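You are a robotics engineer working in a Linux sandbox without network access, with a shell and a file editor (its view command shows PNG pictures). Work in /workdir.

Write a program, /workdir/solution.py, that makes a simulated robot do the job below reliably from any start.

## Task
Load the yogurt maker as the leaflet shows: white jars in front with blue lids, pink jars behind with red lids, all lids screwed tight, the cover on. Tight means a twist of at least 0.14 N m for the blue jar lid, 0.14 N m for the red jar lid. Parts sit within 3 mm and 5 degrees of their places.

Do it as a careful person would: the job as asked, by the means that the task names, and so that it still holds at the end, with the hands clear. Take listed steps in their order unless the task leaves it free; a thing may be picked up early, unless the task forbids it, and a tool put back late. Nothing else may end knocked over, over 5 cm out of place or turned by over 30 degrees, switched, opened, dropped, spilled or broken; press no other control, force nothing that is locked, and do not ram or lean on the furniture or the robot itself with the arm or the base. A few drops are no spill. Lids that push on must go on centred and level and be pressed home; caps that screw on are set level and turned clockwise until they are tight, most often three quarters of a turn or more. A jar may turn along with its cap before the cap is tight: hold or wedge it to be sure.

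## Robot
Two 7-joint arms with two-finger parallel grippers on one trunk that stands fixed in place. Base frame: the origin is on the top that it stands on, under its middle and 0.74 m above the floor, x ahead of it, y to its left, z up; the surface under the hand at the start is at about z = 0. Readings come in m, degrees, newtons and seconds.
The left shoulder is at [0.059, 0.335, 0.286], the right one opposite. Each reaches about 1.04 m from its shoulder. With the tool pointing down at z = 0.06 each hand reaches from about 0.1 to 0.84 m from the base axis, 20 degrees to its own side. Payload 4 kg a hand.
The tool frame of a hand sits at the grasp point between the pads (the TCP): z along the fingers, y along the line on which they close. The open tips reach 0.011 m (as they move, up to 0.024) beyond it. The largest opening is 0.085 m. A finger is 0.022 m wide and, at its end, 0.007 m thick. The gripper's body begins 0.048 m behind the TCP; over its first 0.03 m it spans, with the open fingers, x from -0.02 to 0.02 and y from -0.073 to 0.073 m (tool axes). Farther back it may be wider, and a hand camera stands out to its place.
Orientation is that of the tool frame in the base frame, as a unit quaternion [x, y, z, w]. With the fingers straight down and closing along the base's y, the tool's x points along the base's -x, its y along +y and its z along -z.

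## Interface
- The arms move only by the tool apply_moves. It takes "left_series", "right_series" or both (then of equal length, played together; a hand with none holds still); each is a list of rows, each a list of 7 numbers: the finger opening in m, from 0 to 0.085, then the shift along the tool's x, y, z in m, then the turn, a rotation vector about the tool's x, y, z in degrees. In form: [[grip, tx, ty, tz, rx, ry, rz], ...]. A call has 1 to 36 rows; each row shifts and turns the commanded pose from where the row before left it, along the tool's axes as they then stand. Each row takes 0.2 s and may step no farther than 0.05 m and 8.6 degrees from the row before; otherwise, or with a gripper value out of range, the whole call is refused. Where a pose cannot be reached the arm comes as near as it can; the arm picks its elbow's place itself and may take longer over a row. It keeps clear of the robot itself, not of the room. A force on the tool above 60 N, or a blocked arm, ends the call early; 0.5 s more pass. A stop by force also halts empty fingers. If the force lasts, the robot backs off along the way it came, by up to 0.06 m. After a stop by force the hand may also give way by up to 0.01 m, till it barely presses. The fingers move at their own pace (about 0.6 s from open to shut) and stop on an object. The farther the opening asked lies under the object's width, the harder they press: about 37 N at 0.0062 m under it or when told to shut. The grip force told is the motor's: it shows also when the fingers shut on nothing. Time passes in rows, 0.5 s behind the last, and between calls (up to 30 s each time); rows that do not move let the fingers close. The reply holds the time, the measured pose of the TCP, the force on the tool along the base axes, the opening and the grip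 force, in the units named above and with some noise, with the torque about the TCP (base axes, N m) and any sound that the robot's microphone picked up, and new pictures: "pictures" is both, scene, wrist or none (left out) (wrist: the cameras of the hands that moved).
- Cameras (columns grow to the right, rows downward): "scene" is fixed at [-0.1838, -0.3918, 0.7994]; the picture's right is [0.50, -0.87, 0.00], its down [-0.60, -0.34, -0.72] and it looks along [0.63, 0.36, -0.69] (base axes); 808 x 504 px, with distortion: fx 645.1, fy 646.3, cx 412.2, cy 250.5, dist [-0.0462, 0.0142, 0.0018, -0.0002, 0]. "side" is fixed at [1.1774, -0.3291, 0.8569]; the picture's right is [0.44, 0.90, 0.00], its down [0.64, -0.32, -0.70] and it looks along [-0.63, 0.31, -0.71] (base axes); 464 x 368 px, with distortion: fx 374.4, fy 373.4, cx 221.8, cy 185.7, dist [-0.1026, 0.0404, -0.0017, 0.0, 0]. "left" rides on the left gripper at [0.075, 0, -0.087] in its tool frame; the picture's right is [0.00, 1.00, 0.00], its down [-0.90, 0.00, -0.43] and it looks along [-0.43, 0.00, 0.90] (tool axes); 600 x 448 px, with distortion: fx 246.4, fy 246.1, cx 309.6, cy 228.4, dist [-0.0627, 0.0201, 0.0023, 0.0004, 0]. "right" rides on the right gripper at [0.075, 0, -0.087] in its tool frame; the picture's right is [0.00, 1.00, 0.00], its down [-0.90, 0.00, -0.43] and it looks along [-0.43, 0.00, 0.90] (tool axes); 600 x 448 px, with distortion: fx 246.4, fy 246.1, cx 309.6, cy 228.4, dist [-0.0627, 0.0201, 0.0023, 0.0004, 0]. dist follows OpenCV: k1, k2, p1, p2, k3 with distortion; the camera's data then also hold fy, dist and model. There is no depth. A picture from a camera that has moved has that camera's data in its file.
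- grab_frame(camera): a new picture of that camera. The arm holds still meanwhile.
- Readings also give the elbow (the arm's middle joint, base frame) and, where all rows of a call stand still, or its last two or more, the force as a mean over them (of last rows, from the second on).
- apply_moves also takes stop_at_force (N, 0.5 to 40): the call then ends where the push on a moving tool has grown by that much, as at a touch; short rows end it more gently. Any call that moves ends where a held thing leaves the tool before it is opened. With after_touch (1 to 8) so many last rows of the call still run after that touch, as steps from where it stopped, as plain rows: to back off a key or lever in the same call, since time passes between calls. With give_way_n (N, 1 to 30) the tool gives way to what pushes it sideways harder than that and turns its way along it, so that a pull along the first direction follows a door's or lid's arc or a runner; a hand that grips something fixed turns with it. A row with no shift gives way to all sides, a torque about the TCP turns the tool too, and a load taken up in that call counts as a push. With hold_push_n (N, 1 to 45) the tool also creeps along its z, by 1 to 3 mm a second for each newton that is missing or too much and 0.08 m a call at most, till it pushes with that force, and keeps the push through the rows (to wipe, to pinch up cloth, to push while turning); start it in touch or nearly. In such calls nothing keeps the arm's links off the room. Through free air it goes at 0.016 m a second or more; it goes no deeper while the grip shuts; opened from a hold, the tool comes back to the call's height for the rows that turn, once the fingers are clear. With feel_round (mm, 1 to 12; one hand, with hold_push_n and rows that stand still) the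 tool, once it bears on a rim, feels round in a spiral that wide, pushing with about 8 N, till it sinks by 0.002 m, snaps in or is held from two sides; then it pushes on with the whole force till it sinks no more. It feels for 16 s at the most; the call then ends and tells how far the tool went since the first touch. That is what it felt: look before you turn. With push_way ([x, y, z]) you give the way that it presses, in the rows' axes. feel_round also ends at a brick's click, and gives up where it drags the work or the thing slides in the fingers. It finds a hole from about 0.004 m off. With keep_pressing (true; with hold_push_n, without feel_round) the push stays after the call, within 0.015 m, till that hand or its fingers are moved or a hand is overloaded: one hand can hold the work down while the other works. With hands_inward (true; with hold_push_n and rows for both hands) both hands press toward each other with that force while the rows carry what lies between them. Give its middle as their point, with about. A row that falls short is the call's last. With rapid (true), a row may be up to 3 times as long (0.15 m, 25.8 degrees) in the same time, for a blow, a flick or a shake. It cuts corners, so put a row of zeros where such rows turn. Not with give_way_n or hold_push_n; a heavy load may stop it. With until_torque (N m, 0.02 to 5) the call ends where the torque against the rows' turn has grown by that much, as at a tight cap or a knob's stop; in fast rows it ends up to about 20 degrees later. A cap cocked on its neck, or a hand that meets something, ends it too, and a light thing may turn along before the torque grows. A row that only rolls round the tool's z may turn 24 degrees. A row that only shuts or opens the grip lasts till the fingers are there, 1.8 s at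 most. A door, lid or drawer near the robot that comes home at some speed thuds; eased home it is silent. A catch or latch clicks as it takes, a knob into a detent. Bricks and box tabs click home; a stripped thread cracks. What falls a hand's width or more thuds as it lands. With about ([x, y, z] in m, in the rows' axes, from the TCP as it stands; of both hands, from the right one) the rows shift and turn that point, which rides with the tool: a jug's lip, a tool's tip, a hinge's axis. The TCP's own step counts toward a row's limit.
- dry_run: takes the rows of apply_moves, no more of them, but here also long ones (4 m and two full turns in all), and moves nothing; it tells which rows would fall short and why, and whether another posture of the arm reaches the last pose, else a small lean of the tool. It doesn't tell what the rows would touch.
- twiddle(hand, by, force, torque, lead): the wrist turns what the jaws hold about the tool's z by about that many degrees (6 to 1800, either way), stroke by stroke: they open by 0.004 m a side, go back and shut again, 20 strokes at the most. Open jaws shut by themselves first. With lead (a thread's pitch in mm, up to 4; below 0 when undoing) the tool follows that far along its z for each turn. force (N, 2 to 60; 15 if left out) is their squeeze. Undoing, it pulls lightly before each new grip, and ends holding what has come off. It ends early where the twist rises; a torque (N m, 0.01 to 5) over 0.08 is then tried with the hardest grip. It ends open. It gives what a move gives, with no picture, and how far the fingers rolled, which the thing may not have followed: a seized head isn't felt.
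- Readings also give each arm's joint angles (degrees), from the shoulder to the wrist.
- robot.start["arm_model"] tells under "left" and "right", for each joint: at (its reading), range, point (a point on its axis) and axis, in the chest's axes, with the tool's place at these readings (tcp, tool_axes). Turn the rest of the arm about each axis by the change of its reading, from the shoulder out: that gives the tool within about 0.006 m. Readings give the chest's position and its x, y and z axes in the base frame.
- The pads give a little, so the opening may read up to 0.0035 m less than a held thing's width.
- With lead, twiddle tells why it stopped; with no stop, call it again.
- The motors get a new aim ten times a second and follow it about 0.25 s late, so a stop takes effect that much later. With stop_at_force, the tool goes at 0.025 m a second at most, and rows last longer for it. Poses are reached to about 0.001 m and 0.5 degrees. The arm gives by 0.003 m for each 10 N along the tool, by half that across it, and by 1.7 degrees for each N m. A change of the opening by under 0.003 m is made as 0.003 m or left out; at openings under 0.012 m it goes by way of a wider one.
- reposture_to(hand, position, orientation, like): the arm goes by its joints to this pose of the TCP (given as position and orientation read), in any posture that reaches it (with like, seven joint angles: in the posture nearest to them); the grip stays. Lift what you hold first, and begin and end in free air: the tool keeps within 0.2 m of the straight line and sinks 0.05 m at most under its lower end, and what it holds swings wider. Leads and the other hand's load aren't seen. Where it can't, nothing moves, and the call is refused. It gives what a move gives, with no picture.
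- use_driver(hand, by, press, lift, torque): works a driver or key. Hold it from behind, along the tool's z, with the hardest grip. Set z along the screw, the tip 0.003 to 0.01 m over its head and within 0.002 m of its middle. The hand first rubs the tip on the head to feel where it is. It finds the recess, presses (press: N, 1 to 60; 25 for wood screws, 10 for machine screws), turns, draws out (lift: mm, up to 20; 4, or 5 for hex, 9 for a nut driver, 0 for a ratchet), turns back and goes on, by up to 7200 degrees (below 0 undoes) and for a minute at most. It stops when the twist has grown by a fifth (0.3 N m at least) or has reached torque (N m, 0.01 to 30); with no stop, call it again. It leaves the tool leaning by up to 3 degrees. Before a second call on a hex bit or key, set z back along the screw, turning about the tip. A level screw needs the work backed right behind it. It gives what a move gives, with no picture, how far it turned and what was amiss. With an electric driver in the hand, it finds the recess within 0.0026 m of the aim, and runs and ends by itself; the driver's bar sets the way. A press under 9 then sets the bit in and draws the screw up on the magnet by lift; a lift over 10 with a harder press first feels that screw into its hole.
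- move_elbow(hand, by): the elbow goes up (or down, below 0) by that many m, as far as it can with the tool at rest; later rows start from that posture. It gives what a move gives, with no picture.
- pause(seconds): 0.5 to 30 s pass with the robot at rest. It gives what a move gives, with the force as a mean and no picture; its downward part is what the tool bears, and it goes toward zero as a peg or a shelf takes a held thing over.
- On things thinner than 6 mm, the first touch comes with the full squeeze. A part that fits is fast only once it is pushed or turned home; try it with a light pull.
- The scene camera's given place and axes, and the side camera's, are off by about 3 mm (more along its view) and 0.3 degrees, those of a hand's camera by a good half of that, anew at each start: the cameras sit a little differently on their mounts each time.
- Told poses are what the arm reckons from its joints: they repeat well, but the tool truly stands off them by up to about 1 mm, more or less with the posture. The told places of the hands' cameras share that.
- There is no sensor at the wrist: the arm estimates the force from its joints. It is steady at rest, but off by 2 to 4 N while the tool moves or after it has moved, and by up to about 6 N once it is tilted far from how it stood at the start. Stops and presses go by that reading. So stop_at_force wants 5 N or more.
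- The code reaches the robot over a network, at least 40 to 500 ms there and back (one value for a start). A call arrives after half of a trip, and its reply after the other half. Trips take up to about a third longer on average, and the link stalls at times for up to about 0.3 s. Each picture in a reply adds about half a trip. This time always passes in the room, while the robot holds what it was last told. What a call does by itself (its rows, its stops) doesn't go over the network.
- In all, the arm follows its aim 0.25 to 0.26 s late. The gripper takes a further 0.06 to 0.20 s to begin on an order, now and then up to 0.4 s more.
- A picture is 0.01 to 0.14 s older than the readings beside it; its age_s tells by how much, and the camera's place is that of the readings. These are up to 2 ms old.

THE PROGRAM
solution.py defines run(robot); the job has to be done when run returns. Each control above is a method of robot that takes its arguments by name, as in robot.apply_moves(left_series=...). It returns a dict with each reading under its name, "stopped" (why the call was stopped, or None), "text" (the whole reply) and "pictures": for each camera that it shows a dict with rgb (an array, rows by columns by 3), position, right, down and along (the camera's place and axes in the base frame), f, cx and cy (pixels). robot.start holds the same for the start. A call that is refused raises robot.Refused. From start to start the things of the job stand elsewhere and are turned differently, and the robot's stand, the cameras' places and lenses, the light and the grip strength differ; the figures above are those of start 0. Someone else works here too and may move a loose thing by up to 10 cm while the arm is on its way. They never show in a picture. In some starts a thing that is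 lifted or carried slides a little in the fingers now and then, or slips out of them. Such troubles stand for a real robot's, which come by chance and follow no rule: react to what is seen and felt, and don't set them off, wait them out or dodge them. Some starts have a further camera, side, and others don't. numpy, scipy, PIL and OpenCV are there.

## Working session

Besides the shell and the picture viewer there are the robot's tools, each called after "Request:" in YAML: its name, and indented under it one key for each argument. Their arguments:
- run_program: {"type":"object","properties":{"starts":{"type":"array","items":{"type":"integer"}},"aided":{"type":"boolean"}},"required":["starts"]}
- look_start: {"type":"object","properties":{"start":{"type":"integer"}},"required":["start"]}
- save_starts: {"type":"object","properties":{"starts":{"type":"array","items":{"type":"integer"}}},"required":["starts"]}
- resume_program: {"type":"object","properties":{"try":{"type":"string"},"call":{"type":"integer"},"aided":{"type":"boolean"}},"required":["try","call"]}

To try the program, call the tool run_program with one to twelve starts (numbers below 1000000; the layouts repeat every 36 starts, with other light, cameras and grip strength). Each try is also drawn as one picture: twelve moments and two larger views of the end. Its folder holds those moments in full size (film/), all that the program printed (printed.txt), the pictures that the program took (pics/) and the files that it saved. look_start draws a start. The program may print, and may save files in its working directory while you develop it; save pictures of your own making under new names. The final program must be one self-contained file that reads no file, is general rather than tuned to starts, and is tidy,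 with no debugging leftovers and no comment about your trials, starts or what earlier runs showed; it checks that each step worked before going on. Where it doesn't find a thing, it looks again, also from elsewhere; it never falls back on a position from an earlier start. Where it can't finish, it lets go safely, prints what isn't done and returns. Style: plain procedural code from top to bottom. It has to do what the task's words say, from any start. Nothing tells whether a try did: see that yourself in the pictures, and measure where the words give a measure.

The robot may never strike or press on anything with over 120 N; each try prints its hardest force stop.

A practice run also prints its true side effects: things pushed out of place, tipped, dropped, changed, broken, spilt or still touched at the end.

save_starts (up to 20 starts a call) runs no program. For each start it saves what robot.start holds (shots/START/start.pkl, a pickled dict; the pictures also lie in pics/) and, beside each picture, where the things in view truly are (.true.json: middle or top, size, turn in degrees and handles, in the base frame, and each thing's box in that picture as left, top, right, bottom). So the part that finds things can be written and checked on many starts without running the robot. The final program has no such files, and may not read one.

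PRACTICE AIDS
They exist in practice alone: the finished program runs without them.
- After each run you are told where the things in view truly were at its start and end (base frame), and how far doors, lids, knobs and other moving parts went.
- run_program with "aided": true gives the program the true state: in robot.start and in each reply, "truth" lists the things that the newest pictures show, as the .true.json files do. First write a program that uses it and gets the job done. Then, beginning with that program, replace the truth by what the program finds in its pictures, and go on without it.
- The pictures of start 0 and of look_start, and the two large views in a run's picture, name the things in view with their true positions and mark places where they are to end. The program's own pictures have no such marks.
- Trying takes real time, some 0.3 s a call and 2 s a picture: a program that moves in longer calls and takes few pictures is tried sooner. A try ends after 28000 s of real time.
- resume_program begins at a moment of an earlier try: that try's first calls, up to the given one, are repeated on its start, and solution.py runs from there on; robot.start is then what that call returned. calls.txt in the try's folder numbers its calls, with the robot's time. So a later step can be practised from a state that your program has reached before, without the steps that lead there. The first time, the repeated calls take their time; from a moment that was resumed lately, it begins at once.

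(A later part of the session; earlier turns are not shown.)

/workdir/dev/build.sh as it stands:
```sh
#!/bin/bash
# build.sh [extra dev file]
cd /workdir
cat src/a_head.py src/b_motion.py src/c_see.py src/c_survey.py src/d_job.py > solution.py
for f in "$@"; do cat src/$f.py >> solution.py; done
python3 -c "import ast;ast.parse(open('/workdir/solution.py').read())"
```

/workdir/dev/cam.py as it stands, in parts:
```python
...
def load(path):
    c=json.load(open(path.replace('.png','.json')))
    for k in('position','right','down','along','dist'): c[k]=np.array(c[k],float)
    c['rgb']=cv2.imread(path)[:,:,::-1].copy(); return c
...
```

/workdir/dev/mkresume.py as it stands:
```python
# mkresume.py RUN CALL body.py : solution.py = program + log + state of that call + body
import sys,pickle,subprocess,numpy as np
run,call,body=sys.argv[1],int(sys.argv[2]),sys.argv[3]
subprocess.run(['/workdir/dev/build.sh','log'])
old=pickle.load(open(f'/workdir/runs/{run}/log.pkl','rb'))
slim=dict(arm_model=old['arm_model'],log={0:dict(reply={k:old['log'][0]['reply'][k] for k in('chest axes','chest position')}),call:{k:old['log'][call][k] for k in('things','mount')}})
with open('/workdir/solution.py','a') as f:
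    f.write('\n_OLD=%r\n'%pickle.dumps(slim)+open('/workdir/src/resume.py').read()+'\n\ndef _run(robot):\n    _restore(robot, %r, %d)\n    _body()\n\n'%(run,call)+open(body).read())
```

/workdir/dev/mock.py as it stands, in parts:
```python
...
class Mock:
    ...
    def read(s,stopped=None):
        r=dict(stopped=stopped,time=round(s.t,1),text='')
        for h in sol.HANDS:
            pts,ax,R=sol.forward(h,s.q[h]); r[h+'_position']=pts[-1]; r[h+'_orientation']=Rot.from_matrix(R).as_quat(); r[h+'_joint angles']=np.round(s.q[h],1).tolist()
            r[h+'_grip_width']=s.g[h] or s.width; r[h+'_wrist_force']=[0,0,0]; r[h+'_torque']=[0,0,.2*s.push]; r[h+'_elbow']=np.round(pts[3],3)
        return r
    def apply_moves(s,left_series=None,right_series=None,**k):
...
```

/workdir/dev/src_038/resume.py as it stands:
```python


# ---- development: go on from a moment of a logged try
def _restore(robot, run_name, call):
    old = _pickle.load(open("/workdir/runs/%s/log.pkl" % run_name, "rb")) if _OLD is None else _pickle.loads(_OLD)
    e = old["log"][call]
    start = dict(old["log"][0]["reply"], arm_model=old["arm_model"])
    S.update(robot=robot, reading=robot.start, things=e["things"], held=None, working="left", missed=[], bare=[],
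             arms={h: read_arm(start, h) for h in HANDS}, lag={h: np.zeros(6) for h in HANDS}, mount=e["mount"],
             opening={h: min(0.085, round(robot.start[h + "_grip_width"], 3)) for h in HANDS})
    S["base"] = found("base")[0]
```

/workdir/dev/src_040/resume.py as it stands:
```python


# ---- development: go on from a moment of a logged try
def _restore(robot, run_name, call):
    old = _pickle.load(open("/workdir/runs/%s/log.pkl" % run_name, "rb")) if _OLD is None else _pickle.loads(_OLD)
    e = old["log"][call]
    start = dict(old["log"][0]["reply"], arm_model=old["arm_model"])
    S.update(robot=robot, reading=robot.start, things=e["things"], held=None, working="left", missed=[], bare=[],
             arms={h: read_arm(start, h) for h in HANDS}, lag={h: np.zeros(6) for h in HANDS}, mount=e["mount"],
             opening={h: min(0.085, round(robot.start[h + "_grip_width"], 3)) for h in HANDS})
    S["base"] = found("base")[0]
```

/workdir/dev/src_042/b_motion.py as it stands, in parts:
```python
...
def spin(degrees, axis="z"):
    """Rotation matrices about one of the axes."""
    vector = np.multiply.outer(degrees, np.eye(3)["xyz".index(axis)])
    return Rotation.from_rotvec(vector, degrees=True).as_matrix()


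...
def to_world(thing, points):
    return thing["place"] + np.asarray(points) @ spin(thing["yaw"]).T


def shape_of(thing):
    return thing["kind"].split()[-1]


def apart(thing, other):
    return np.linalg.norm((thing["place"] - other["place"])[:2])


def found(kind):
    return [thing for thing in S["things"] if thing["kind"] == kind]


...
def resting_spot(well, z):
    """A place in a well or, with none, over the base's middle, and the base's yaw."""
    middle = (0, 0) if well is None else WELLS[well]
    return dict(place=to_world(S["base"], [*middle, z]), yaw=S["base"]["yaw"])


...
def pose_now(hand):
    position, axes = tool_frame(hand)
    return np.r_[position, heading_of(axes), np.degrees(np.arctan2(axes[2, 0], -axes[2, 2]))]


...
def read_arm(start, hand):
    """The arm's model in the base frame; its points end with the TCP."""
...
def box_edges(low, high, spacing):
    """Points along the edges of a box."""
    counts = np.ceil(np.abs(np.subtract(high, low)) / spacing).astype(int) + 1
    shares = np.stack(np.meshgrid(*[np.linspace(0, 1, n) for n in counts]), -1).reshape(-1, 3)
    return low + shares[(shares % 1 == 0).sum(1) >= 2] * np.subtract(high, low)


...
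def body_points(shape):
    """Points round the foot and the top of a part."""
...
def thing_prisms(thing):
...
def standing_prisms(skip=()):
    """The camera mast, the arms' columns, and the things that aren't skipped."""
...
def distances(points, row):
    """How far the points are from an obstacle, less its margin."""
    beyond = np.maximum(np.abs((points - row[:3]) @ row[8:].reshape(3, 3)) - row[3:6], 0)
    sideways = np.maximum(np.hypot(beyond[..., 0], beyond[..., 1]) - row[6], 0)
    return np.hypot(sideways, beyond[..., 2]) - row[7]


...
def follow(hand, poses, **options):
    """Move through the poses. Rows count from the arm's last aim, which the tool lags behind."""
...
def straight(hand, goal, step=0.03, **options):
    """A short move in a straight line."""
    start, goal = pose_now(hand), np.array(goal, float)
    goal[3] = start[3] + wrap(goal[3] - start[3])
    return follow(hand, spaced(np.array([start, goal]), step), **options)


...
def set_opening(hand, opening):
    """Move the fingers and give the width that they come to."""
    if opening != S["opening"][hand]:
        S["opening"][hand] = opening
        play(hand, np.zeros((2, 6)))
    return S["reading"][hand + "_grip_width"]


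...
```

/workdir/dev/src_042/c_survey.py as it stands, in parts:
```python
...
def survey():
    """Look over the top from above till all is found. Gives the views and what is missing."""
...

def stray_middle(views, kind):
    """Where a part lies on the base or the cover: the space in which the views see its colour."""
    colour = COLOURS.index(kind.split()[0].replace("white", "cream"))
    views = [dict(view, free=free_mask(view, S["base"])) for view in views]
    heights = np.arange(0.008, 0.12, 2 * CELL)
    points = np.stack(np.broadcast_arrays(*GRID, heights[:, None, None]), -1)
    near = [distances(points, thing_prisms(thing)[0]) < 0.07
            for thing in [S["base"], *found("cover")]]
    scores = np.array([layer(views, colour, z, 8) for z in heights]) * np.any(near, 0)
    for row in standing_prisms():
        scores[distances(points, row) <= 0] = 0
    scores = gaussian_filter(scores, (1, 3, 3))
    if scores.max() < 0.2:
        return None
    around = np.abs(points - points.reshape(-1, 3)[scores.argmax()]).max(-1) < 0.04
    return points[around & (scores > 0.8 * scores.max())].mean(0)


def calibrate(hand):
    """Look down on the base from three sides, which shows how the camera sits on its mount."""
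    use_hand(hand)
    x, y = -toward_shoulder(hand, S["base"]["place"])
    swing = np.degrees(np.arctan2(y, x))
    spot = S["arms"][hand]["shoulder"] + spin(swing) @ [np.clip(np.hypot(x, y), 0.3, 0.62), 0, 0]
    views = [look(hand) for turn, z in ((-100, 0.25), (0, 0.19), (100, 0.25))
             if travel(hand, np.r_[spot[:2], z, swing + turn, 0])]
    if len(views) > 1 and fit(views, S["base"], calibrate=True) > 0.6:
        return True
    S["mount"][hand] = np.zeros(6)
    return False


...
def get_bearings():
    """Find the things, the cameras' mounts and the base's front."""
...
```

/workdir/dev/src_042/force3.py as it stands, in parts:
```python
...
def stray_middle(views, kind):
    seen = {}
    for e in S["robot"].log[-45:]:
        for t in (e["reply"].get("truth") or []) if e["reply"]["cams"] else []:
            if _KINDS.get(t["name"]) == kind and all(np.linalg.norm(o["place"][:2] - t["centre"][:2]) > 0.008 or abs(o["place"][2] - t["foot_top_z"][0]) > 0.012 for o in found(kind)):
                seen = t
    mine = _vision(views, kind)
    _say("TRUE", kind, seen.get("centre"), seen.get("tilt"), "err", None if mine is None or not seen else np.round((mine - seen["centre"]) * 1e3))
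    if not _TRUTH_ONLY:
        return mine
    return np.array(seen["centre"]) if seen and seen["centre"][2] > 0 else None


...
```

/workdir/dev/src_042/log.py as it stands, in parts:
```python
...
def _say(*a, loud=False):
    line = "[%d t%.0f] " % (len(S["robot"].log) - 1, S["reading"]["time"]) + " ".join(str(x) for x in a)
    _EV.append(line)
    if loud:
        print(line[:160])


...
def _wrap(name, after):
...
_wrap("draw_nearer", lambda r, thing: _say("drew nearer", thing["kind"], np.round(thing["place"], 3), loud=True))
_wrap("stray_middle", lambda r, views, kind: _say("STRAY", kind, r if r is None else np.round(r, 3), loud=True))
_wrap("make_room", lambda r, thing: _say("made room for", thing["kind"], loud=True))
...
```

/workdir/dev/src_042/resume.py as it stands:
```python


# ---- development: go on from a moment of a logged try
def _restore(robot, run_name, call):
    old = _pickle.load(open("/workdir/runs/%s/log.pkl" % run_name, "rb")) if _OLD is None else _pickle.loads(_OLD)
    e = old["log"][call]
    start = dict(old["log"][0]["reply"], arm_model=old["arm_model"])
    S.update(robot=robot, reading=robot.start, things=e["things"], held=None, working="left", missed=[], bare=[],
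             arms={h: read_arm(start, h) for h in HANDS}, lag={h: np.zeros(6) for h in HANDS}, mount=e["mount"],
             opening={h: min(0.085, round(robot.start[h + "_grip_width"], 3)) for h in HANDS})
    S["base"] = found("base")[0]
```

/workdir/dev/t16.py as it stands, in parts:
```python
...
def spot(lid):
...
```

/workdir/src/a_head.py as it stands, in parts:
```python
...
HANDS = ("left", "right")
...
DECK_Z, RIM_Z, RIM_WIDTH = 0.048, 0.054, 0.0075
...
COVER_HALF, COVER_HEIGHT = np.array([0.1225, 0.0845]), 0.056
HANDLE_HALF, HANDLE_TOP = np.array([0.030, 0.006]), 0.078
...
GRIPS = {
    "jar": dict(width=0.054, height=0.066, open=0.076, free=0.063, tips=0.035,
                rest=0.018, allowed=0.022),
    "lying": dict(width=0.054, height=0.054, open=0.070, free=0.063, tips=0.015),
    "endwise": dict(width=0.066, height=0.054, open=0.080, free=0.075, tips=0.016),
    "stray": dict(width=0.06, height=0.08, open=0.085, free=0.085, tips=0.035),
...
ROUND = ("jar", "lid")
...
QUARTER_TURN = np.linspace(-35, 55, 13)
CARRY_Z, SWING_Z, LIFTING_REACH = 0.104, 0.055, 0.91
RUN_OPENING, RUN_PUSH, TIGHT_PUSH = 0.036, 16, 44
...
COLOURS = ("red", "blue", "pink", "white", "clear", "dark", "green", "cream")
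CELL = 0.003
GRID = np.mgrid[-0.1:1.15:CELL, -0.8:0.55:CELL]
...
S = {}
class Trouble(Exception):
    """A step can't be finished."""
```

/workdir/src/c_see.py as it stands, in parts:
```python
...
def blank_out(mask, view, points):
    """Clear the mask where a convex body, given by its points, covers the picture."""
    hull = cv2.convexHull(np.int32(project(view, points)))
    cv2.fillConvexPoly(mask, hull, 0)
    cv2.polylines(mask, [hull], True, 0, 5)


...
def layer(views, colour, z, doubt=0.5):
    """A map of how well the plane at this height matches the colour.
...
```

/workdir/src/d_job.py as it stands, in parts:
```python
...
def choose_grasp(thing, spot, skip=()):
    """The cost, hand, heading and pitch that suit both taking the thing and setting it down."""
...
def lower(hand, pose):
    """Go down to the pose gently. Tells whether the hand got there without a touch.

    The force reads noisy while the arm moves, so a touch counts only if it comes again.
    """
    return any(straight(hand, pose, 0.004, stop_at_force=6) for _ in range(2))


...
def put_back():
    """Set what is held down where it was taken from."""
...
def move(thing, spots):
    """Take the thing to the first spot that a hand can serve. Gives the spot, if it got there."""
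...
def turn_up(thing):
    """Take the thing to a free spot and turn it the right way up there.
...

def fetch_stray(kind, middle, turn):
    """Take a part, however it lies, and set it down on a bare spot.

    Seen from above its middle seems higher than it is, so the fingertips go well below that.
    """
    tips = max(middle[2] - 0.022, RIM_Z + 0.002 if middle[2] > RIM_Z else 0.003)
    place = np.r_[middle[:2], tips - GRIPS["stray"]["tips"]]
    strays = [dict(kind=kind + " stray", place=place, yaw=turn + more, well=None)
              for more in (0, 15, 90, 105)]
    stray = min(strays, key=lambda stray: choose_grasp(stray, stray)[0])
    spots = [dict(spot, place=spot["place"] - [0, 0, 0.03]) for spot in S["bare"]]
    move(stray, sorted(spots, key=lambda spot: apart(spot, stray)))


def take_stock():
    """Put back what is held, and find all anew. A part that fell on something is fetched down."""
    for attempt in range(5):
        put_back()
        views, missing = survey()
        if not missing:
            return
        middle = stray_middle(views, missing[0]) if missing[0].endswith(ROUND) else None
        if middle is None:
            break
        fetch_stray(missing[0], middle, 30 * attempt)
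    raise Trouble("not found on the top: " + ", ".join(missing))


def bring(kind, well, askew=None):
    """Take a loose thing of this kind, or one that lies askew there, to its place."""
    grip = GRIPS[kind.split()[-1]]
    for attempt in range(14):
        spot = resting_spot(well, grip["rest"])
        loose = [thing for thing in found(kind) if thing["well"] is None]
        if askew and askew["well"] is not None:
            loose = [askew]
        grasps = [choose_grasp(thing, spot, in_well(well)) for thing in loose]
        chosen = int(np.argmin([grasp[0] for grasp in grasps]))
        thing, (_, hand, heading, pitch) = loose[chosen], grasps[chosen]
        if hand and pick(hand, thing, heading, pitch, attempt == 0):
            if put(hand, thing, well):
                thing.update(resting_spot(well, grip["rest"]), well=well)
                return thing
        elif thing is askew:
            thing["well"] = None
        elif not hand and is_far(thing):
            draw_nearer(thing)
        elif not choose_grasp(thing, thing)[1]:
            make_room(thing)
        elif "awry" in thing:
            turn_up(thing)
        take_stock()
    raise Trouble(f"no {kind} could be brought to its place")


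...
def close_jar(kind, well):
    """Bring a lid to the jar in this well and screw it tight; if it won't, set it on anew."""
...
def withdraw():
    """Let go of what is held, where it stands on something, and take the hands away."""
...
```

```bash
cd /workdir; python3 - <<'E'
p='src/c_survey.py'; t=open(p).read()
a=t.index('def stray_middle'); b=t.index('def calibrate')
t=t[:a]+'''def stray_view(view, kind):
    """The view without the known parts that may be taken for a stray one of this kind."""
    mask = view["free"].copy()
    for thing in S["things"]:
        if shape_of(thing) in ("lid", kind.split()[-1]):
            blank_out(mask, view, to_world(thing, body_points(shape_of(thing))))
        elif (thing["kind"], kind) == ("cover", "blue lid"):
            handle = box_edges(np.r_[-HANDLE_HALF, COVER_HEIGHT], np.r_[HANDLE_HALF, HANDLE_TOP], 1)
            blank_out(mask, view, to_world(thing, handle))
    return dict(view, free=mask)


def find_stray(views, kind):
    """Find a part that lies on the base or the cover by the space in which its colour is seen.

    Gives the middle of that space and the direction in which it is longest, or None.
    """
    colour = COLOURS.index(kind.split()[0].replace("white", "cream"))
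    views = [stray_view(view, kind) for view in views]
    heights = np.arange(0.008, 0.12, 2 * CELL)
    points = np.stack(np.broadcast_arrays(*GRID, heights[:, None, None]), -1)
    near = [distances(points, thing_prisms(thing)[0]) < 0.07
            for thing in [S["base"], *found("cover")]]
    scores = np.array([layer(views, colour, z, 8) for z in heights]) * np.any(near, 0)
    for row in standing_prisms():
        scores[distances(points, row) <= 0] = 0
    scores = gaussian_filter(scores, (1, 3, 3))
    if scores.max() < 0.2:
        return None
    around = np.abs(points - points.reshape(-1, 3)[scores.argmax()]).max(-1) < 0.04
    core, whole = (points[around & (scores > share * scores.max())] for share in (0.8, 0.5))
    longest = np.linalg.eigh(np.cov(whole[:, :2].T))[1][:, 1]
    return core.mean(0), np.angle(longest @ [1, 1j], deg=True)


'''+t[b:]
open(p,'w').write(t)
p='src/d_job.py'; t=open(p).read()
a=t.index('def fetch_stray'); b=t.index('def bring(')
t=t[:a]+'''def fetch_stray(kind, middle, yaw):
    """Take a part, however it lies, best across its length, and set it down on a bare spot.

    Seen from above its middle seems higher than it is, so the fingertips go well below that,
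    if the jars leave them room.
    """
    low = max(middle[2] - 0.022, RIM_Z + 0.002 if middle[2] > RIM_Z else 0.003)
    strays = [dict(kind=kind + " stray", place=np.r_[middle[:2], tips - GRIPS["stray"]["tips"]],
                   yaw=yaw + turn, well=None, cost=abs(turn) / 15 + 300 * (tips - low))
              for tips in {low, max(low, OVER_JARS_Z)} for turn in (0, 20, -20, 65, 90, -65)]
    stray = min(strays, key=lambda stray: stray["cost"] + choose_grasp(stray, stray)[0])
    spots = [dict(spot, place=spot["place"] - [0, 0, 0.03]) for spot in S["bare"]]
    move(stray, sorted(spots, key=lambda spot: apart(spot, stray)))


def take_stock():
    """Put back what is held, and find all anew. A part that fell on something is fetched down."""
    for turn in (0, 0, 45, 90, -45, 0):
        put_back()
        views, missing = survey()
        if not missing:
            return
        stray = missing[0].endswith(ROUND) and find_stray(views, missing[0])
        if not stray:
            break
        fetch_stray(missing[0], stray[0], stray[1] + turn)
    raise Trouble("not found on the top: " + ", ".join(missing))


'''+t[b:]
open(p,'w').write(t)
p='src/a_head.py'; t=open(p).read()
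t=t.replace("CARRY_Z, SWING_Z, LIFTING_REACH = 0.104, 0.055, 0.91","CARRY_Z, OVER_JARS_Z, SWING_Z, LIFTING_REACH = 0.104, 0.0925, 0.055, 0.91")
open(p,'w').write(t)
p='src/log.py'; t=open(p).read()
t=t.replace('''_wrap("stray_middle", lambda r, views, kind: _say("STRAY", kind, r if r is None else np.round(r, 3), loud=True))''','''_wrap("find_stray", lambda r, views, kind: _say("STRAY", kind, r and (np.round(r[0], 3), round(r[1])), loud=True))''')
open(p,'w').write(t)
p='src/force3.py'; t=open(p).read()
t=t.replace('stray_middle','find_stray').replace('(mine - seen["centre"])','(mine[0] - seen["centre"])')
open(p,'w').write(t)
E
grep -n stray_middle src/*.py dev/mock.py
cat > dev/body3.py <<'E'
def _body():
    S["working"] = "right"
    S["things"] = [t for t in S["things"] if not (t["kind"] == "blue lid" and t["well"] is None)]
    take_stock()
    close_jar("blue lid", 0)
    bring("cover", None)
    withdraw()
E
python3 dev/mkresume.py 043_start363 560 dev/body3.py
```

```text
(no output)
```

Request:
resume_program:
  try: "042_start363"
  call: 527
  aided: true

```text
start 363: the program ran to its end; ended at 1457 s after 157 calls; force stops 0; side effects: none; picture: runs/047_start363/film.png
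truly, at the start (base frame, m): yogurt maker base middle [0.623, 0.096, 0.027], turned 0.0 degrees; white yogurt jar middle [0.408, -0.1, 0.033], turned -70.0 degrees; white yogurt jar middle [0.386, 0.165, 0.033], turned -3.0 degrees; white yogurt jar middle [0.223, -0.088, 0.033], turned -17.0 degrees; pink yogurt jar middle [0.42, 0.053, 0.033], turned -16.0 degrees; pink yogurt jar middle [0.329, 0.018, 0.033], turned -120.0 degrees; pink yogurt jar middle [0.296, 0.211, 0.033], turned -20.0 degrees; clear cover middle [0.925, 0.068, 0.039], turned 2.0 degrees; blue jar lid middle [0.5, -0.094, 0.007], turned 12.0 degrees; blue jar lid middle [0.655, -0.075, 0.007], turned 63.0 degrees; blue jar lid middle [0.714, -0.162, 0.007], turned 16.0 degrees; red jar lid middle [0.575, -0.095, 0.007], turned 0.0 degrees; red jar lid middle [0.769, -0.073, 0.007], turned -115.0 degrees; red jar lid middle [0.864, -0.201, 0.007], turned 29.0 degrees; yogurt maker leaflet middle [0.623, 0.32, 0.133], turned -3.0 degrees
truly, at the end (base frame, m): yogurt maker base middle [0.623, 0.096, 0.027], turned 0.0 degrees; white yogurt jar middle [0.699, 0.059, 0.051], turned 43.0 degrees; white yogurt jar middle [0.547, 0.06, 0.051], turned -23.0 degrees; white yogurt jar middle [0.622, 0.058, 0.051], turned -179.0 degrees; pink yogurt jar middle [0.699, 0.135, 0.051], turned 135.0 degrees; pink yogurt jar middle [0.623, 0.135, 0.051], turned 58.0 degrees; pink yogurt jar middle [0.547, 0.136, 0.051], turned 175.0 degrees; clear cover middle [0.622, 0.095, 0.085], turned 0.0 degrees; blue jar lid middle [0.699, 0.059, 0.079], turned 71.0 degrees; blue jar lid middle [0.547, 0.06, 0.079], turned -121.0 degrees; blue jar lid middle [0.622, 0.058, 0.079], turned 151.0 degrees;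 red jar lid middle [0.699, 0.135, 0.079], turned 51.0 degrees; red jar lid middle [0.623, 0.135, 0.079], turned -100.0 degrees; red jar lid middle [0.547, 0.136, 0.079], turned 138.0 degrees
[15 t1141] search 6 ['blue lid']
[28 t1166] search 12 ['blue lid']
[43 t1196] search 12 ['blue lid']
[43 t1196] STRAY blue lid (array([0.56 , 0.067, 0.101]), 107)
[69 t1261] search 6 []
```

```bash
cd /workdir; cat > dev/body3.py <<'E'
def _body():
    global bring
    S["working"] = "right"
    lid = [t for t in S["things"] if t["kind"] == "blue lid" and t["well"] is None][0]
    lid.update(resting_spot(0, 0.077), well=0)
    real = bring
    def once(*a):
        global bring
        bring = real
        return lid
    bring = once
    close_jar("blue lid", 0)
    bring("cover", None)
    withdraw()
E
python3 dev/mkresume.py 043_start363 560 dev/body3.py
```

```text
(no output)
```

Request:
resume_program:
  try: "042_start363"
  call: 513
  aided: true

```text
start 363: the program ran to its end; ended at 2293 s after 554 calls; force stops 0; side effects: none; picture: runs/048_start363/film.png
truly, at the start (base frame, m): yogurt maker base middle [0.623, 0.096, 0.027], turned 0.0 degrees; white yogurt jar middle [0.408, -0.1, 0.033], turned -70.0 degrees; white yogurt jar middle [0.386, 0.165, 0.033], turned -3.0 degrees; white yogurt jar middle [0.223, -0.088, 0.033], turned -17.0 degrees; pink yogurt jar middle [0.42, 0.053, 0.033], turned -16.0 degrees; pink yogurt jar middle [0.329, 0.018, 0.033], turned -120.0 degrees; pink yogurt jar middle [0.296, 0.211, 0.033], turned -20.0 degrees; clear cover middle [0.925, 0.068, 0.039], turned 2.0 degrees; blue jar lid middle [0.5, -0.094, 0.007], turned 12.0 degrees; blue jar lid middle [0.655, -0.075, 0.007], turned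 63.0 degrees; blue jar lid middle [0.714, -0.162, 0.007], turned 16.0 degrees; red jar lid middle [0.575, -0.095, 0.007], turned 0.0 degrees; red jar lid middle [0.769, -0.073, 0.007], turned -115.0 degrees; red jar lid middle [0.864, -0.201, 0.007], turned 29.0 degrees; yogurt maker leaflet middle [0.623, 0.32, 0.133], turned -3.0 degrees
truly, at the end (base frame, m): yogurt maker base middle [0.623, 0.096, 0.027], turned 0.0 degrees; white yogurt jar middle [0.699, 0.059, 0.051], turned 43.0 degrees; white yogurt jar middle [0.547, 0.06, 0.051], turned 14.0 degrees; white yogurt jar middle [0.622, 0.058, 0.051], turned -179.0 degrees; pink yogurt jar middle [0.699, 0.135, 0.051], turned 135.0 degrees; pink yogurt jar middle [0.623, 0.135, 0.051], turned 58.0 degrees; pink yogurt jar middle [0.547, 0.136, 0.051], turned 175.0 degrees; clear cover middle [0.623, 0.096, 0.085], turned -1.0 degrees; blue jar lid middle [0.699, 0.059, 0.079], turned 71.0 degrees; blue jar lid middle [0.547, 0.06, 0.079], turned -35.0 degrees; blue jar lid middle [0.622, 0.058, 0.079], turned 151.0 degrees; red jar lid middle [0.699, 0.135, 0.079], turned 51.0 degrees; red jar lid middle [0.623, 0.135, 0.079], turned -100.0 degrees; red jar lid middle [0.547, 0.136, 0.079], turned 138.0 degrees
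[15 t1117] run down to 0.0840 from 0.0775
[19 t1125] confirm blue lid False q0.25 [0.5497 0.0625 0.084 ] err [-18.  -25.1  44. ] TILT 56
[20 t1126] PICK False blue lid right 45 0 0.0742 
[34 t1147] search 6 ['blue lid']
[47 t1172] search 12 ['blue lid']
[61 t1199] search 12 ['blue lid']
[61 t1199] STRAY blue lid (array([0.559, 0.083, 0.092]), 146)
[66 t1223] STOP stopped in row 3 (left hand): the held thing left the tool; the commanded pose is now the measured one
[67 t1226] PICK False blue lid stray left 326 0 0.0 
[81 t1245] search 6 ['blue lid']
[94 t1270] search 12 ['blue lid']
[109 t1301] search 12 ['blue lid']
[109 t1301] STRAY blue lid (array([0.556, 0.075, 0.1  ]), 134)
[134 t1362] search 6 []
[139 t1379] PICK False blue lid left 0 0 0.0739 AWRY
[169 t1453] turned over left [ 0.486 -0.135  0.105]
[183 t1473] search 6 []
[188 t1491] PICK False blue lid left 315 0 0.0739 AWRY
[218 t1561] turned over left [ 0.483 -0.178  0.105]
[232 t1580] search 6 []
[238 t1602] PICK False blue lid left 308 0 0.0739 AWRY
[268 t1671] turned over left [ 0.448 -0.136  0.103]
[283 t1692] search 6 []
[289 t1714] PICK False blue lid left 315 0 0.0739 AWRY
[319 t1784] turned over left [ 0.481 -0.177  0.103]
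[333 t1805] search 6 []
[338 t1823] PICK False blue lid left 308 0 0.0742 AWRY
[345 t1843] STOP stopped in row 6 (left hand): the held thing left the tool; the commanded pose is now the measured one
[346 t1845] PICK False blue lid left 308 0 0.0 AWRY
[346 t1845] turned over left [ 0.433 -0.18   0.104]
[360 t1865] search 6 []
[366 t1886] PICK False blue lid left 308 0 0.0742 AWRY
[396 t1956] turned over left [ 0.525 -0.135  0.104]
[412 t1979] search 6 []
[417 t1998] PICK False blue lid left 315 0 0.0739 AWRY
[452 t2079] turned over left [ 0.486 -0.137  0.104]
[467 t2102] search 6 []
```

```bash
cd /workdir; sed -n 1,8p runs/048_start363/events.txt; awk -F'[[ ]' '$2>=134 && $2<=240' runs/048_start363/events.txt; cat dev/showlog.py; python3 dev/showlog.py runs/048_start363 148 170 | cut -c1-200
```

```text
[2 t1086] confirm base True q0.64 [0.624  0.0978 0.    ] err [1.  1.8 0. ] yaw -0.1
[3 t1086] confirm blue lid True q0.35 [0.5433 0.0565 0.077 ] err [ 3.3  3.5 11. ] TILT 25
[9 t1104] turn right 240 16 touch 0.0775 twist 0.33 [11.1, -0.8, 15.7] 0.0396
[15 t1117] run down to 0.0840 from 0.0775
[19 t1125] confirm blue lid False q0.25 [0.5497 0.0625 0.084 ] err [-18.  -25.1  44. ] TILT 56
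[20 t1126] PICK False blue lid right 45 0 0.0742 
[34 t1147] search 6 ['blue lid']
[47 t1172] search 12 ['blue lid']
[134 t1362] search 6 []
[136 t1372] confirm blue lid True q0.68 [0.4444 0.1136 0.    ] 
[138 t1377] confirm blue lid True q0.61 [0.4447 0.1131 0.    ] 
[139 t1379] PICK False blue lid left 0 0 0.0739 AWRY
[141 t1389] confirm blue lid True q0.78 [0.4443 0.1135 0.    ] 
[143 t1394] confirm blue lid True q0.55 [0.4448 0.1139 0.    ] 
[146 t1401] PICK True blue lid left 0 0 0.0535 AWRY
[150 t1413] lower False foot -0.0002 0.0531 [0.1, -0.9, 0.7]
[154 t1421] confirm blue lid True q0.55 [ 0.4858 -0.136   0.    ] err [-0.2  1.   0. ] TILT 180
[156 t1426] confirm blue lid True q0.75 [ 0.4861 -0.1351  0.    ] err [0.1 1.9 0. ] TILT 180
[159 t1432] PICK True blue lid left 45 -35.0 0.0531 AWRY
[169 t1453] turned over left [ 0.486 -0.135  0.105]
[183 t1473] search 6 []
[185 t1483] confirm blue lid True q0.85 [ 0.5177 -0.1067  0.    ] err [-1.3  0.3  0. ] TILT 180
[187 t1488] confirm blue lid True q0.78 [ 0.5173 -0.1066  0.    ] err [-1.7  0.4  0. ] TILT 180
[188 t1491] PICK False blue lid left 315 0 0.0739 AWRY
[190 t1501] confirm blue lid True q0.80 [ 0.5174 -0.1067  0.    ] err [-1.6  0.3  0. ] TILT 180
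[192 t1506] confirm blue lid True q0.70 [ 0.5172 -0.1063  0.    ] err [-1.8  0.7  0. ] TILT 180
[195 t1512] PICK True blue lid left 315 0 0.0548 AWRY
[199 t1523] lower False foot 0.0001 0.0548 [0.3, 0.1, 1.7]
[203 t1529] confirm blue lid True q0.88 [ 0.4827 -0.1768  0.    ] err [-2.3  0.2  0. ] TILT 180
[205 t1535] confirm blue lid True q0.78 [ 0.4821 -0.1781  0.    ] err [-2.9 -1.1  0. ] TILT 180
[208 t1541] PICK True blue lid left 225 -35.0 0.0535 AWRY
[218 t1561] turned over left [ 0.483 -0.178  0.105]
[232 t1580] search 6 []
[235 t1593] confirm blue lid True q0.75 [ 0.4527 -0.2097  0.    ] 
[237 t1599] confirm blue lid True q0.80 [ 0.4519 -0.21    0.    ] 
[238 t1602] PICK False blue lid left 308 0 0.0739 AWRY
[240 t1611] confirm blue lid True q0.75 [ 0.4526 -0.2099  0.    ] 
import sys,pickle,numpy as np
from scipy.spatial.transform import Rotation as Rot
L=pickle.load(open(sys.argv[1]+'/log.pkl','rb'))['log']
a,b=int(sys.argv[2]),int(sys.argv[3]); watch=sys.argv[4] if len(sys.argv)>4 else None
for i in range(a,min(b+1,len(L))):
    e=L[i]; r=e['reply']; k=e['args']
    h='left' if 'left_series' in k else 'right' if 'right_series' in k else k.get('hand') or k.get('camera')
    s=f"{i} {e['name'][:6]} {h}"
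    if h and h+'_position' in r:
        R=Rot.from_quat(r[h+'_orientation']).as_matrix()
        rows=k.get(h+'_series',[[0]])
        s+=f" n{len(rows)} g{rows[0][0]} t{r['time']:.1f} p{np.round(r[h+'_position'],4).tolist()} h{np.degrees(np.arctan2(R[0,1],-R[1,1])):.1f} pi{np.degrees(np.arctan2(R[2,0],-R[2,2])):.1f} ro{np.degrees(np.arcsin(R[2,1])):.1f} F{r[h+'_wrist_force']} T{r[h+'_torque']} w{r[h+'_grip_width']} {({a:b for a,b in k.items() if 'series' not in a and a not in('position','orientation','like','hand')}) or ''} {(r['stopped'] or '')[:70]}"
    if watch and r.get('truth') and r['cams']:
        s+=' '+str([(t['centre'],t['yaw'],t['tilt']) for t in r['truth'] if watch in t['name']])
    print(s)
148 apply_ left n1 g0.0 t1405.3 p[0.4845, -0.1363, 0.1292] h-44.7 pi0.4 ro-0.3 F[1.1, 0.7, 0.9] T[0.0, -0.14, 0.17] w0.0535  
149 apply_ left n28 g0.0 t1411.9 p[0.4857, -0.1368, 0.0232] h-44.7 pi0.2 ro0.2 F[-1.8, 0.1, 1.5] T[0.13, -0.38, 0.23] w0.0535 {'stop_at_force': 6} stopped in row 28 (left hand): the force on the tool 
150 apply_ left n2 g0.0 t1413.2 p[0.4853, -0.1366, 0.0231] h-45.2 pi0.4 ro-0.2 F[0.1, -0.9, 0.7] T[0.31, -0.06, 0.24] w0.0531 {'stop_at_force': 6} stopped in row 2 (left hand): the force on the tool c
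151 apply_ left n2 g0.064 t1414.8 p[0.4854, -0.1366, 0.023] h-45.2 pi-0.1 ro-0.2 F[0.7, -0.3, 0.2] T[0.16, -0.06, 0.25] w0.0644  
152 apply_ left n6 g0.064 t1417.5 p[0.4853, -0.1363, 0.1262] h-45.2 pi-0.1 ro-0.2 F[1.4, -0.6, -1.2] T[0.19, 0.14, 0.14] w0.0644  
153 apply_ left n13 g0.074 t1420.8 p[0.4887, -0.1328, 0.1297] h45.1 pi-35.0 ro-0.0 F[-0.7, 1.3, 0.2] T[0.13, -0.32, 0.32] w0.0742  
154 grab_f left
155 apply_ left n22 g0.074 t1426.3 p[0.4901, -0.1314, 0.0444] h45.0 pi-35.0 ro-0.0 F[0.0, -0.4, 1.0] T[0.27, -0.26, 0.15] w0.0742 {'stop_at_force': 6} 
156 grab_f left
157 apply_ left n5 g0.074 t1428.3 p[0.4904, -0.1309, 0.0259] h45.0 pi-35.0 ro-0.0 F[1.0, -0.6, 0.7] T[0.23, -0.13, 0.05] w0.0742 {'stop_at_force': 6} 
158 apply_ left n2 g0.0 t1430.3 p[0.4904, -0.1309, 0.0257] h45.0 pi-35.0 ro-0.0 F[0.7, -0.6, 0.7] T[0.21, -0.16, 0.06] w0.0531  
159 apply_ left n6 g0.0 t1432.3 p[0.4901, -0.1312, 0.1304] h45.0 pi-34.9 ro0.0 F[0.9, 0.2, -0.4] T[0.09, -0.08, 0.03] w0.0531  
160 apply_ left n2 g0.0 t1433.6 p[0.4902, -0.131, 0.0744] h45.0 pi-35.0 ro0.1 F[-1.1, -1.0, 0.2] T[0.35, -0.39, 0.15] w0.0531  
161 apply_ left n12 g0.0 t1436.7 p[0.473, -0.1487, 0.0616] h45.1 pi54.9 ro0.1 F[-0.3, 1.8, 0.0] T[-0.02, -0.14, 0.19] w0.0531  
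162 apply_ left n9 g0.0 t1439.3 p[0.4728, -0.1484, 0.0355] h45.2 pi54.8 ro-0.0 F[0.3, 2.1, 1.0] T[-0.06, -0.18, 0.28] w0.0531 {'stop_at_force': 6} stopped in row 9 (left hand): the force on the tool c
163 apply_ left n2 g0.0 t1440.7 p[0.4725, -0.1486, 0.0355] h45.2 pi54.7 ro-0.1 F[0.8, 2.4, 1.2] T[-0.06, -0.11, 0.28] w0.0531 {'stop_at_force': 6} stopped in row 2 (left hand): the force on the tool c
164 apply_ left n2 g0.064 t1442.0 p[0.4725, -0.1486, 0.0353] h45.1 pi54.8 ro-0.1 F[0.9, 1.8, 0.5] T[-0.1, -0.11, 0.28] w0.0644  
165 apply_ left n13 g0.064 t1445.5 p[0.4989, -0.1234, 0.036] h45.0 pi-35.0 ro-0.0 F[1.1, -0.8, 0.1] T[0.2, -0.06, -0.03] w0.0644  
166 apply_ left n2 g0.0 t1447.4 p[0.4988, -0.1234, 0.0359] h45.0 pi-35.0 ro-0.0 F[0.8, -0.8, 0.2] T[0.23, -0.04, -0.03] w0.0  
167 apply_ left n2 g0.074 t1449.1 p[0.4989, -0.1234, 0.036] h45.0 pi-35.0 ro-0.0 F[0.6, -0.6, 0.3] T[0.21, -0.07, -0.01] w0.0739  
168 apply_ left n5 g0.074 t1450.8 p[0.4976, -0.123, 0.1238] h45.0 pi-34.9 ro-0.1 F[-0.8, 0.6, -0.3] T[-0.02, -0.23, 0.21] w0.0739  
169 apply_ left n5 g0.074 t1452.7 p[0.4855, -0.1355, 0.1443] h45.0 pi0.4 ro0.0 F[-0.2, -0.4, -0.3] T[0.15, -0.13, 0.09] w0.0739  
170 apply_ left n13 g0.085 t1456.0 p[0.2996, 0.0804, 0.4] h-45.0 pi0.4 ro0.2 F[-0.8, 0.0, 0.1] T[0.24, -0.39, 0.17] w0.0851  
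```

```bash
cd /workdir; sed -n '1,2p;670,682p' runs/048_start363/calls.txt; cat > solution.py <<'E'
import numpy as np
def run(robot):
    def t(tag):
        r = robot.grab_frame(camera="scene")
        print(tag, [(x["centre"], x["tilt"], x["yaw"]) for x in r["truth"] if x["name"] == "blue jar lid" and x["centre"][2] < 0.06])
    t("swung")
    for i in range(3):
        r = robot.apply_moves(left_series=[[0, -0.004*np.sin(np.radians(55)), 0, 0.004*np.cos(np.radians(55)), 0, 0, 0]] * (3 if i < 2 else 2), stop_at_force=6)
        print(r["left_position"], r["left_wrist_force"], r["stopped"])
        t("down")
    robot.apply_moves(left_series=[[0.064, 0, 0, 0, 0, 0, 0]] * 2)
    t("open")
E
```

```text
1 1.1 s apply_moves
2 3.4 s move_elbow
670 1428.3 s apply_moves
671 1430.3 s apply_moves
672 1432.3 s apply_moves
673 1433.6 s apply_moves
674 1436.7 s apply_moves
675 1439.3 s apply_moves
676 1440.7 s apply_moves
677 1442.0 s apply_moves
678 1445.5 s apply_moves
679 1447.4 s apply_moves
680 1449.1 s apply_moves
681 1450.8 s apply_moves
682 1452.7 s apply_moves
```

Request:
resume_program:
  try: "048_start363"
  call: 674
  aided: true

```text
start 363: the program ran to its end; ended at 1440 s after 9 calls; force stops 0; side effects: yogurt lid is still touched; picture: runs/049_start363/film.png
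truly, at the start (base frame, m): yogurt maker base middle [0.623, 0.096, 0.027], turned 0.0 degrees; white yogurt jar middle [0.408, -0.1, 0.033], turned -70.0 degrees; white yogurt jar middle [0.386, 0.165, 0.033], turned -3.0 degrees; white yogurt jar middle [0.223, -0.088, 0.033], turned -17.0 degrees; pink yogurt jar middle [0.42, 0.053, 0.033], turned -16.0 degrees; pink yogurt jar middle [0.329, 0.018, 0.033], turned -120.0 degrees; pink yogurt jar middle [0.296, 0.211, 0.033], turned -20.0 degrees; clear cover middle [0.925, 0.068, 0.039], turned 2.0 degrees; blue jar lid middle [0.5, -0.094, 0.007], turned 12.0 degrees; blue jar lid middle [0.655, -0.075, 0.007], turned 63.0 degrees; blue jar lid middle [0.714, -0.162, 0.007], turned 16.0 degrees; red jar lid middle [0.575, -0.095, 0.007], turned 0.0 degrees; red jar lid middle [0.769, -0.073, 0.007], turned -115.0 degrees; red jar lid middle [0.864, -0.201, 0.007], turned 29.0 degrees; yogurt maker leaflet middle [0.623, 0.32, 0.133], turned -3.0 degrees
truly, at the end (base frame, m): yogurt maker base middle [0.623, 0.096, 0.027], turned 0.0 degrees; white yogurt jar middle [0.699, 0.059, 0.051], turned 43.0 degrees; white yogurt jar middle [0.547, 0.06, 0.051], turned -86.0 degrees; white yogurt jar middle [0.622, 0.058, 0.051], turned -179.0 degrees; pink yogurt jar middle [0.699, 0.135, 0.051], turned 135.0 degrees; pink yogurt jar middle [0.623, 0.135, 0.051], turned 58.0 degrees; pink yogurt jar middle [0.547, 0.136, 0.051], turned 175.0 degrees; clear cover middle [0.925, 0.068, 0.039], turned 2.0 degrees; blue jar lid middle [0.699, 0.059, 0.079], turned 71.0 degrees; blue jar lid middle [0.467, -0.166, 0.007], turned -106.0 degrees; blue jar lid middle [0.622, 0.058, 0.079], turned 151.0 degrees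; red jar lid middle [0.699, 0.135, 0.079], turned 51.0 degrees; red jar lid middle [0.623, 0.135, 0.079], turned -100.0 degrees; red jar lid middle [0.547, 0.136, 0.079], turned 138.0 degrees
swung [([0.459, -0.164, 0.014], 165, -116.0)]
[0.4653, -0.162, 0.0262] [-2.2, 3.3, 3.8] stopped in row 3 (left hand): the force on the tool changed by as much as was asked; the commanded pose now lies on the row's line, as far along as the tool got
down [([0.461, -0.164, 0.013], 167, -115.0)]
[0.4658, -0.1623, 0.0262] [1.0, 2.4, 1.3] stopped in row 3 (left hand): the force on the tool changed by as much as was asked; the commanded pose now lies on the row's line, as far along as the tool got
down [([0.461, -0.164, 0.013], 168, -115.0)]
[0.4657, -0.1623, 0.0262] [0.7, 0.7, 0.7] stopped in row 2 (left hand): the force on the tool changed by as much as was asked; the commanded pose now lies on the row's line, as far along as the tool got
down [([0.462, -0.164, 0.012], 168, -115.0)]
open [([0.467, -0.166, 0.007], 180, -106.0)]
```

```bash
cd /workdir; cat src/force.py src/force2.py; grep -c "turned over" runs/0[34]*/events.txt | grep -v ":0" | head -40
```

```text
# ---- development: turn the first lid of each colour upside down, so that it has to be turned back
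_seen = set()
_is_upturned = is_upturned


def is_upturned(view, lid):
    first = (id(S["robot"]), lid["kind"]) not in _seen
    _seen.add((id(S["robot"]), lid["kind"]))
    return _is_upturned(view, lid) or first


# ---- development: drop each part once, so that the recoveries get practice
STEPS = tuple(step for step in STEPS if step[0].endswith("jar"))
_dropped = set()
_put = put
_loud = _say


def _say(*a, loud=False):
    _loud(*a, loud=loud and a[0] in ("STOP", "TEXT"))


def put(hand, thing, well):
    key = (id(S["robot"]), thing["kind"], well)
    if key in _dropped:
        return _put(hand, thing, well)
    _dropped.add(key)
    rng = np.random.default_rng(int(abs(thing["place"][0]) * 1e6))
    start = pose_now(hand)
    straight(hand, start - [0, 0, 0.025, 0, 0])
    for _ in range(10):
        turn = np.r_[0, 0, 0, rng.uniform(-90, 90), rng.choice([-35, 35]) - start[4]]
        if way_is_clear(hand, spaced(np.array([pose_now(hand), pose_now(hand) + turn]), 0.03)):
            straight(hand, pose_now(hand) + turn)
            break
    S["held"] = None
    set_opening(hand, 0.07)
    rise_to(hand, 0.2)
    _say("DROP", thing["kind"])
    return False
runs/032_start15/events.txt:3
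runs/032_start16/events.txt:4
runs/032_start19/events.txt:6
runs/032_start23/events.txt:1
runs/032_start32/events.txt:3
runs/032_start34/events.txt:3
runs/033_start24/events.txt:1
runs/033_start55/events.txt:1
runs/038_start45/events.txt:4
runs/038_start58/events.txt:6
runs/038_start59/events.txt:4
runs/038_start65/events.txt:2
runs/039_start101/events.txt:4
runs/039_start72/events.txt:1
runs/039_start74/events.txt:6
runs/039_start76/events.txt:3
runs/039_start82/events.txt:4
runs/039_start86/events.txt:6
runs/041_start108/events.txt:3
runs/041_start110/events.txt:1
runs/041_start118/events.txt:2
runs/041_start125/events.txt:4
runs/041_start137/events.txt:1
runs/043_start363/events.txt:2
runs/048_start363/events.txt:7
```

```bash
cd /workdir; cat > dev/t36.py <<'E'
# outcome of each lid flip
import glob,pickle,re,numpy as np
for run in sorted(glob.glob('/workdir/runs/0[3-9]*')):
    try: ev=open(run+'/events.txt').read().split('\n')
    except: continue
    if not any('turned over' in l for l in ev): continue
    L=pickle.load(open(run+'/log.pkl','rb'))['log']; out=[]
    for k,l in enumerate(ev):
        m=re.match(r'\[(\d+) t\d+\] turned over (\w+)',l)
        if not m: continue
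        pk=[x for x in ev[:k] if 'PICK' in x][-1]
        if 'lid' not in pk: continue
        if 'PICK True' not in pk: out.append('nopick'); continue
        a=int(pk[1:].split()[0]); h=m[2]
        shuts=[L[i]['reply'][h+'_grip_width'] for i in range(a+1,int(m[1])) if L[i]['name']=='apply_moves' and h+'_series' in L[i]['args'] and L[i]['args'][h+'_series'][0][0]==0 and not np.any(np.array(L[i]['args'][h+'_series'])[:,1:])]
        nxt=next((x for x in ev[k+1:] if 'PICK' in x),'')
        out.append(('held' if shuts and shuts[0]>.04 else 'fell')+('-AWRY' if 'AWRY' in nxt else '-ok'))
    print(run[-12:],out)
E
python3 dev/t36.py
```

```text
/032_start15 []
/032_start16 []
/032_start19 []
/032_start23 []
/032_start32 []
/032_start34 []
/033_start24 []
/033_start55 []
/038_start45 ['held-AWRY', 'held-ok', 'held-AWRY', 'held-ok']
/038_start58 ['fell-AWRY', 'held-ok', 'fell-AWRY', 'fell-AWRY', 'fell-AWRY', 'held-ok']
/038_start59 ['fell-AWRY', 'held-ok', 'fell-AWRY', 'held-ok']
/038_start65 ['held-AWRY', 'held-ok']
039_start101 ['fell-ok', 'held-ok']
/039_start72 []
/039_start74 ['fell-AWRY', 'held-ok', 'held-ok']
/039_start76 []
/039_start82 []
/039_start86 ['held-ok']
041_start108 ['held-ok']
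041_start110 []
041_start118 ['fell-ok', 'held-ok']
041_start125 ['fell-AWRY', 'held-ok']
041_start137 []
043_start363 []
048_start363 ['fell-AWRY', 'fell-AWRY', 'fell-AWRY', 'fell-AWRY', 'nopick', 'fell-AWRY', 'held-ok']
```

```bash
cd /workdir; cat > src/force4.py <<'E'


# ---- development: flip a lid again and again, reading its true pose at each step
_loud = _say
_line = []


def _say(*a, loud=False):
    _loud(*a, loud=loud and a[0] in ("STOP",))


def _true(tag):
    r = S["robot"].grab_frame(camera="scene")
    hand = S["working"]
    pose = pose_now(hand)
    lids = [x for x in r["truth"] if x["name"].endswith("lid")]
    x = min(lids, key=lambda x: np.linalg.norm(np.array(x["centre"][:2]) - pose[:2]))
    d = (np.array(x["centre"]) - np.r_[pose[:2], 0]) @ spin(pose[3]) * 1e3
    _line.append("%s %d,%d,%d/%d" % (tag, *np.round(d), x["tilt"]))


def tip(hand, shape, swing, rest):
    if straight(hand, swing[0]) and follow(hand, swing[1:]):
        _true("sw")
        lower(hand, swing[-1] - [0, 0, SWING_Z - rest + 0.004, 0, 0])
        _true("dn")
    set_opening(hand, GRIPS[shape]["free"])
    _true("op")


_shut_on = shut_on


def shut_on(hand, shape):
    if pose_now(hand)[2] > 0.031 and abs(pose_now(hand)[4] + 35) < 2:
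        _true("bk")
    return _shut_on(hand, shape)


def _run(robot):
    S.clear()
    S.update(robot=robot, reading=robot.start, things=[], held=None, working=None, missed=[],
             base=dict(yaw=0.0), arms={hand: read_arm(robot.start, hand) for hand in HANDS},
             opening={hand: 0.085 for hand in HANDS}, lag={hand: np.zeros(6) for hand in HANDS},
             mount={hand: np.zeros(6) for hand in HANDS})
    get_bearings()
    lid = min(found("blue lid"), key=lambda t: np.linalg.norm(t["place"][:2] - [0.5, -0.1]))
    for n in range(8):
        lid["awry"] = True
        _line.clear()
        turn_up(lid)
        print(" | ".join(_line))
        near = pose_now(S["working"])[:2]
        survey()
        lid = min(found("blue lid"), key=lambda t: np.linalg.norm(t["place"][:2] - near))
E
dev/build.sh log force4
```

```text
(no output)
```

Request:
run_program:
  starts: [363,58]
  aided: true

```text
start 363: the program ran to its end; ended at 620 s after 297 calls; force stops 0; side effects: none; picture: runs/050_start363/film.png
truly, at the start (base frame, m): yogurt maker base middle [0.623, 0.096, 0.027], turned 0.0 degrees; white yogurt jar middle [0.408, -0.1, 0.033], turned -70.0 degrees; white yogurt jar middle [0.386, 0.165, 0.033], turned -3.0 degrees; white yogurt jar middle [0.223, -0.088, 0.033], turned -17.0 degrees; pink yogurt jar middle [0.42, 0.053, 0.033], turned -16.0 degrees; pink yogurt jar middle [0.329, 0.018, 0.033], turned -120.0 degrees; pink yogurt jar middle [0.296, 0.211, 0.033], turned -20.0 degrees; clear cover middle [0.925, 0.068, 0.039], turned 2.0 degrees; blue jar lid middle [0.5, -0.094, 0.007], turned 12.0 degrees; blue jar lid middle [0.655, -0.075, 0.007], turned 63.0 degrees; blue jar lid middle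 [0.714, -0.162, 0.007], turned 16.0 degrees; red jar lid middle [0.575, -0.095, 0.007], turned 0.0 degrees; red jar lid middle [0.769, -0.073, 0.007], turned -115.0 degrees; red jar lid middle [0.864, -0.201, 0.007], turned 29.0 degrees; yogurt maker leaflet middle [0.623, 0.32, 0.133], turned -3.0 degrees
truly, at the end (base frame, m): 
sw 19,1,55/90 | dn 19,0,28/90 | op -15,4,7/180 | bk -52,5,7/180
sw 19,0,51/90 | dn 20,0,27/90 | op 61,-4,7/180 | bk 24,-4,7/180
sw 20,1,50/90 | dn 19,0,27/90 | op 54,6,7/180 | bk 19,6,7/180
sw 20,0,51/88 | dn 25,0,27/91 | op 54,0,7/180 | bk 19,1,7/180
sw 19,0,52/90 | dn 20,0,29/88 | op 53,4,7/180 | bk 17,3,7/180
Traceback (most recent call last):
  File "solution.py", line 1668, in run
    _run(spy)
    ~~~~^^^^^
  File "solution.py", line 1724, in _run
    turn_up(lid)
    ~~~~~~~^^^^^
  File "solution.py", line 1633, in outer
    r = inner(*a, **k)
  File "solution.py", line 1324, in turn_up
    tip(hand, shape, quarter_turn(shape, place, SWING_Z, heading, first)[::way], upright)
    ~~~^^^^^^^^^^^^^^^^^^^^^^^^^^^^^^^^^^^^^^^^^^^^^^^^^^^^^^^^^^^^^^^^^^^^^^^^^^^^^^^^^^
  File "solution.py", line 1701, in tip
    _true("op")
    ~~~~~^^^^^^
  File "solution.py", line 1690, in _true
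    x = min(lids, key=lambda x: np.linalg.norm(np.array(x["centre"][:2]) - pose[:2]))
ValueError: min() iterable argument is empty

start 58: the program ran to its end; ended at 128 s after 64 calls; force stops 0; side effects: none; picture: runs/050_start58/film.png
truly, at the start (base frame, m): yogurt maker base middle [0.495, 0.09, 0.027], turned -5.0 degrees; white yogurt jar middle [0.291, -0.069, 0.033], turned 7.0 degrees; white yogurt jar middle [0.252, 0.159, 0.033], turned -30.0 degrees; white yogurt jar middle [0.157, -0.162, 0.033], turned 29.0 degrees; pink yogurt jar middle [0.292, 0.034, 0.033], turned -2.0 degrees; pink yogurt jar middle [0.197, -0.006, 0.033], turned 33.0 degrees; pink yogurt jar middle [0.149, 0.208, 0.033], turned 28.0 degrees; clear cover middle [0.812, 0.096, 0.039], turned -8.0 degrees; blue jar lid middle [0.391, -0.099, 0.007], turned -5.0 degrees; blue jar lid middle [0.57, -0.071, 0.007], turned -6.0 degrees; blue jar lid middle [0.665, -0.196, 0.007], turned 82.0 degrees; red jar lid middle [0.483, -0.112, 0.007], turned 8.0 degrees; red jar lid middle [0.719, -0.08, 0.007], turned 25.0 degrees; red jar lid middle [0.866, -0.07, 0.007], turned -14.0 degrees; yogurt maker leaflet middle [0.442, 0.327, 0.133], turned 2.0 degrees
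truly, at the end (base frame, m): 
Traceback (most recent call last):
  File "solution.py", line 1668, in run
    _run(spy)
    ~~~~^^^^^
  File "solution.py", line 1724, in _run
    turn_up(lid)
    ~~~~~~~^^^^^
  File "solution.py", line 1633, in outer
    r = inner(*a, **k)
  File "solution.py", line 1326, in turn_up
    if shape == "lid" and follow(hand, back) and shut_on(hand, shape):
                                                 ~~~~~~~^^^^^^^^^^^^^
  File "solution.py", line 1709, in shut_on
    _true("bk")
    ~~~~~^^^^^^
  File "solution.py", line 1690, in _true
    x = min(lids, key=lambda x: np.linalg.norm(np.array(x["centre"][:2]) - pose[:2]))
ValueError: min() iterable argument is empty
```

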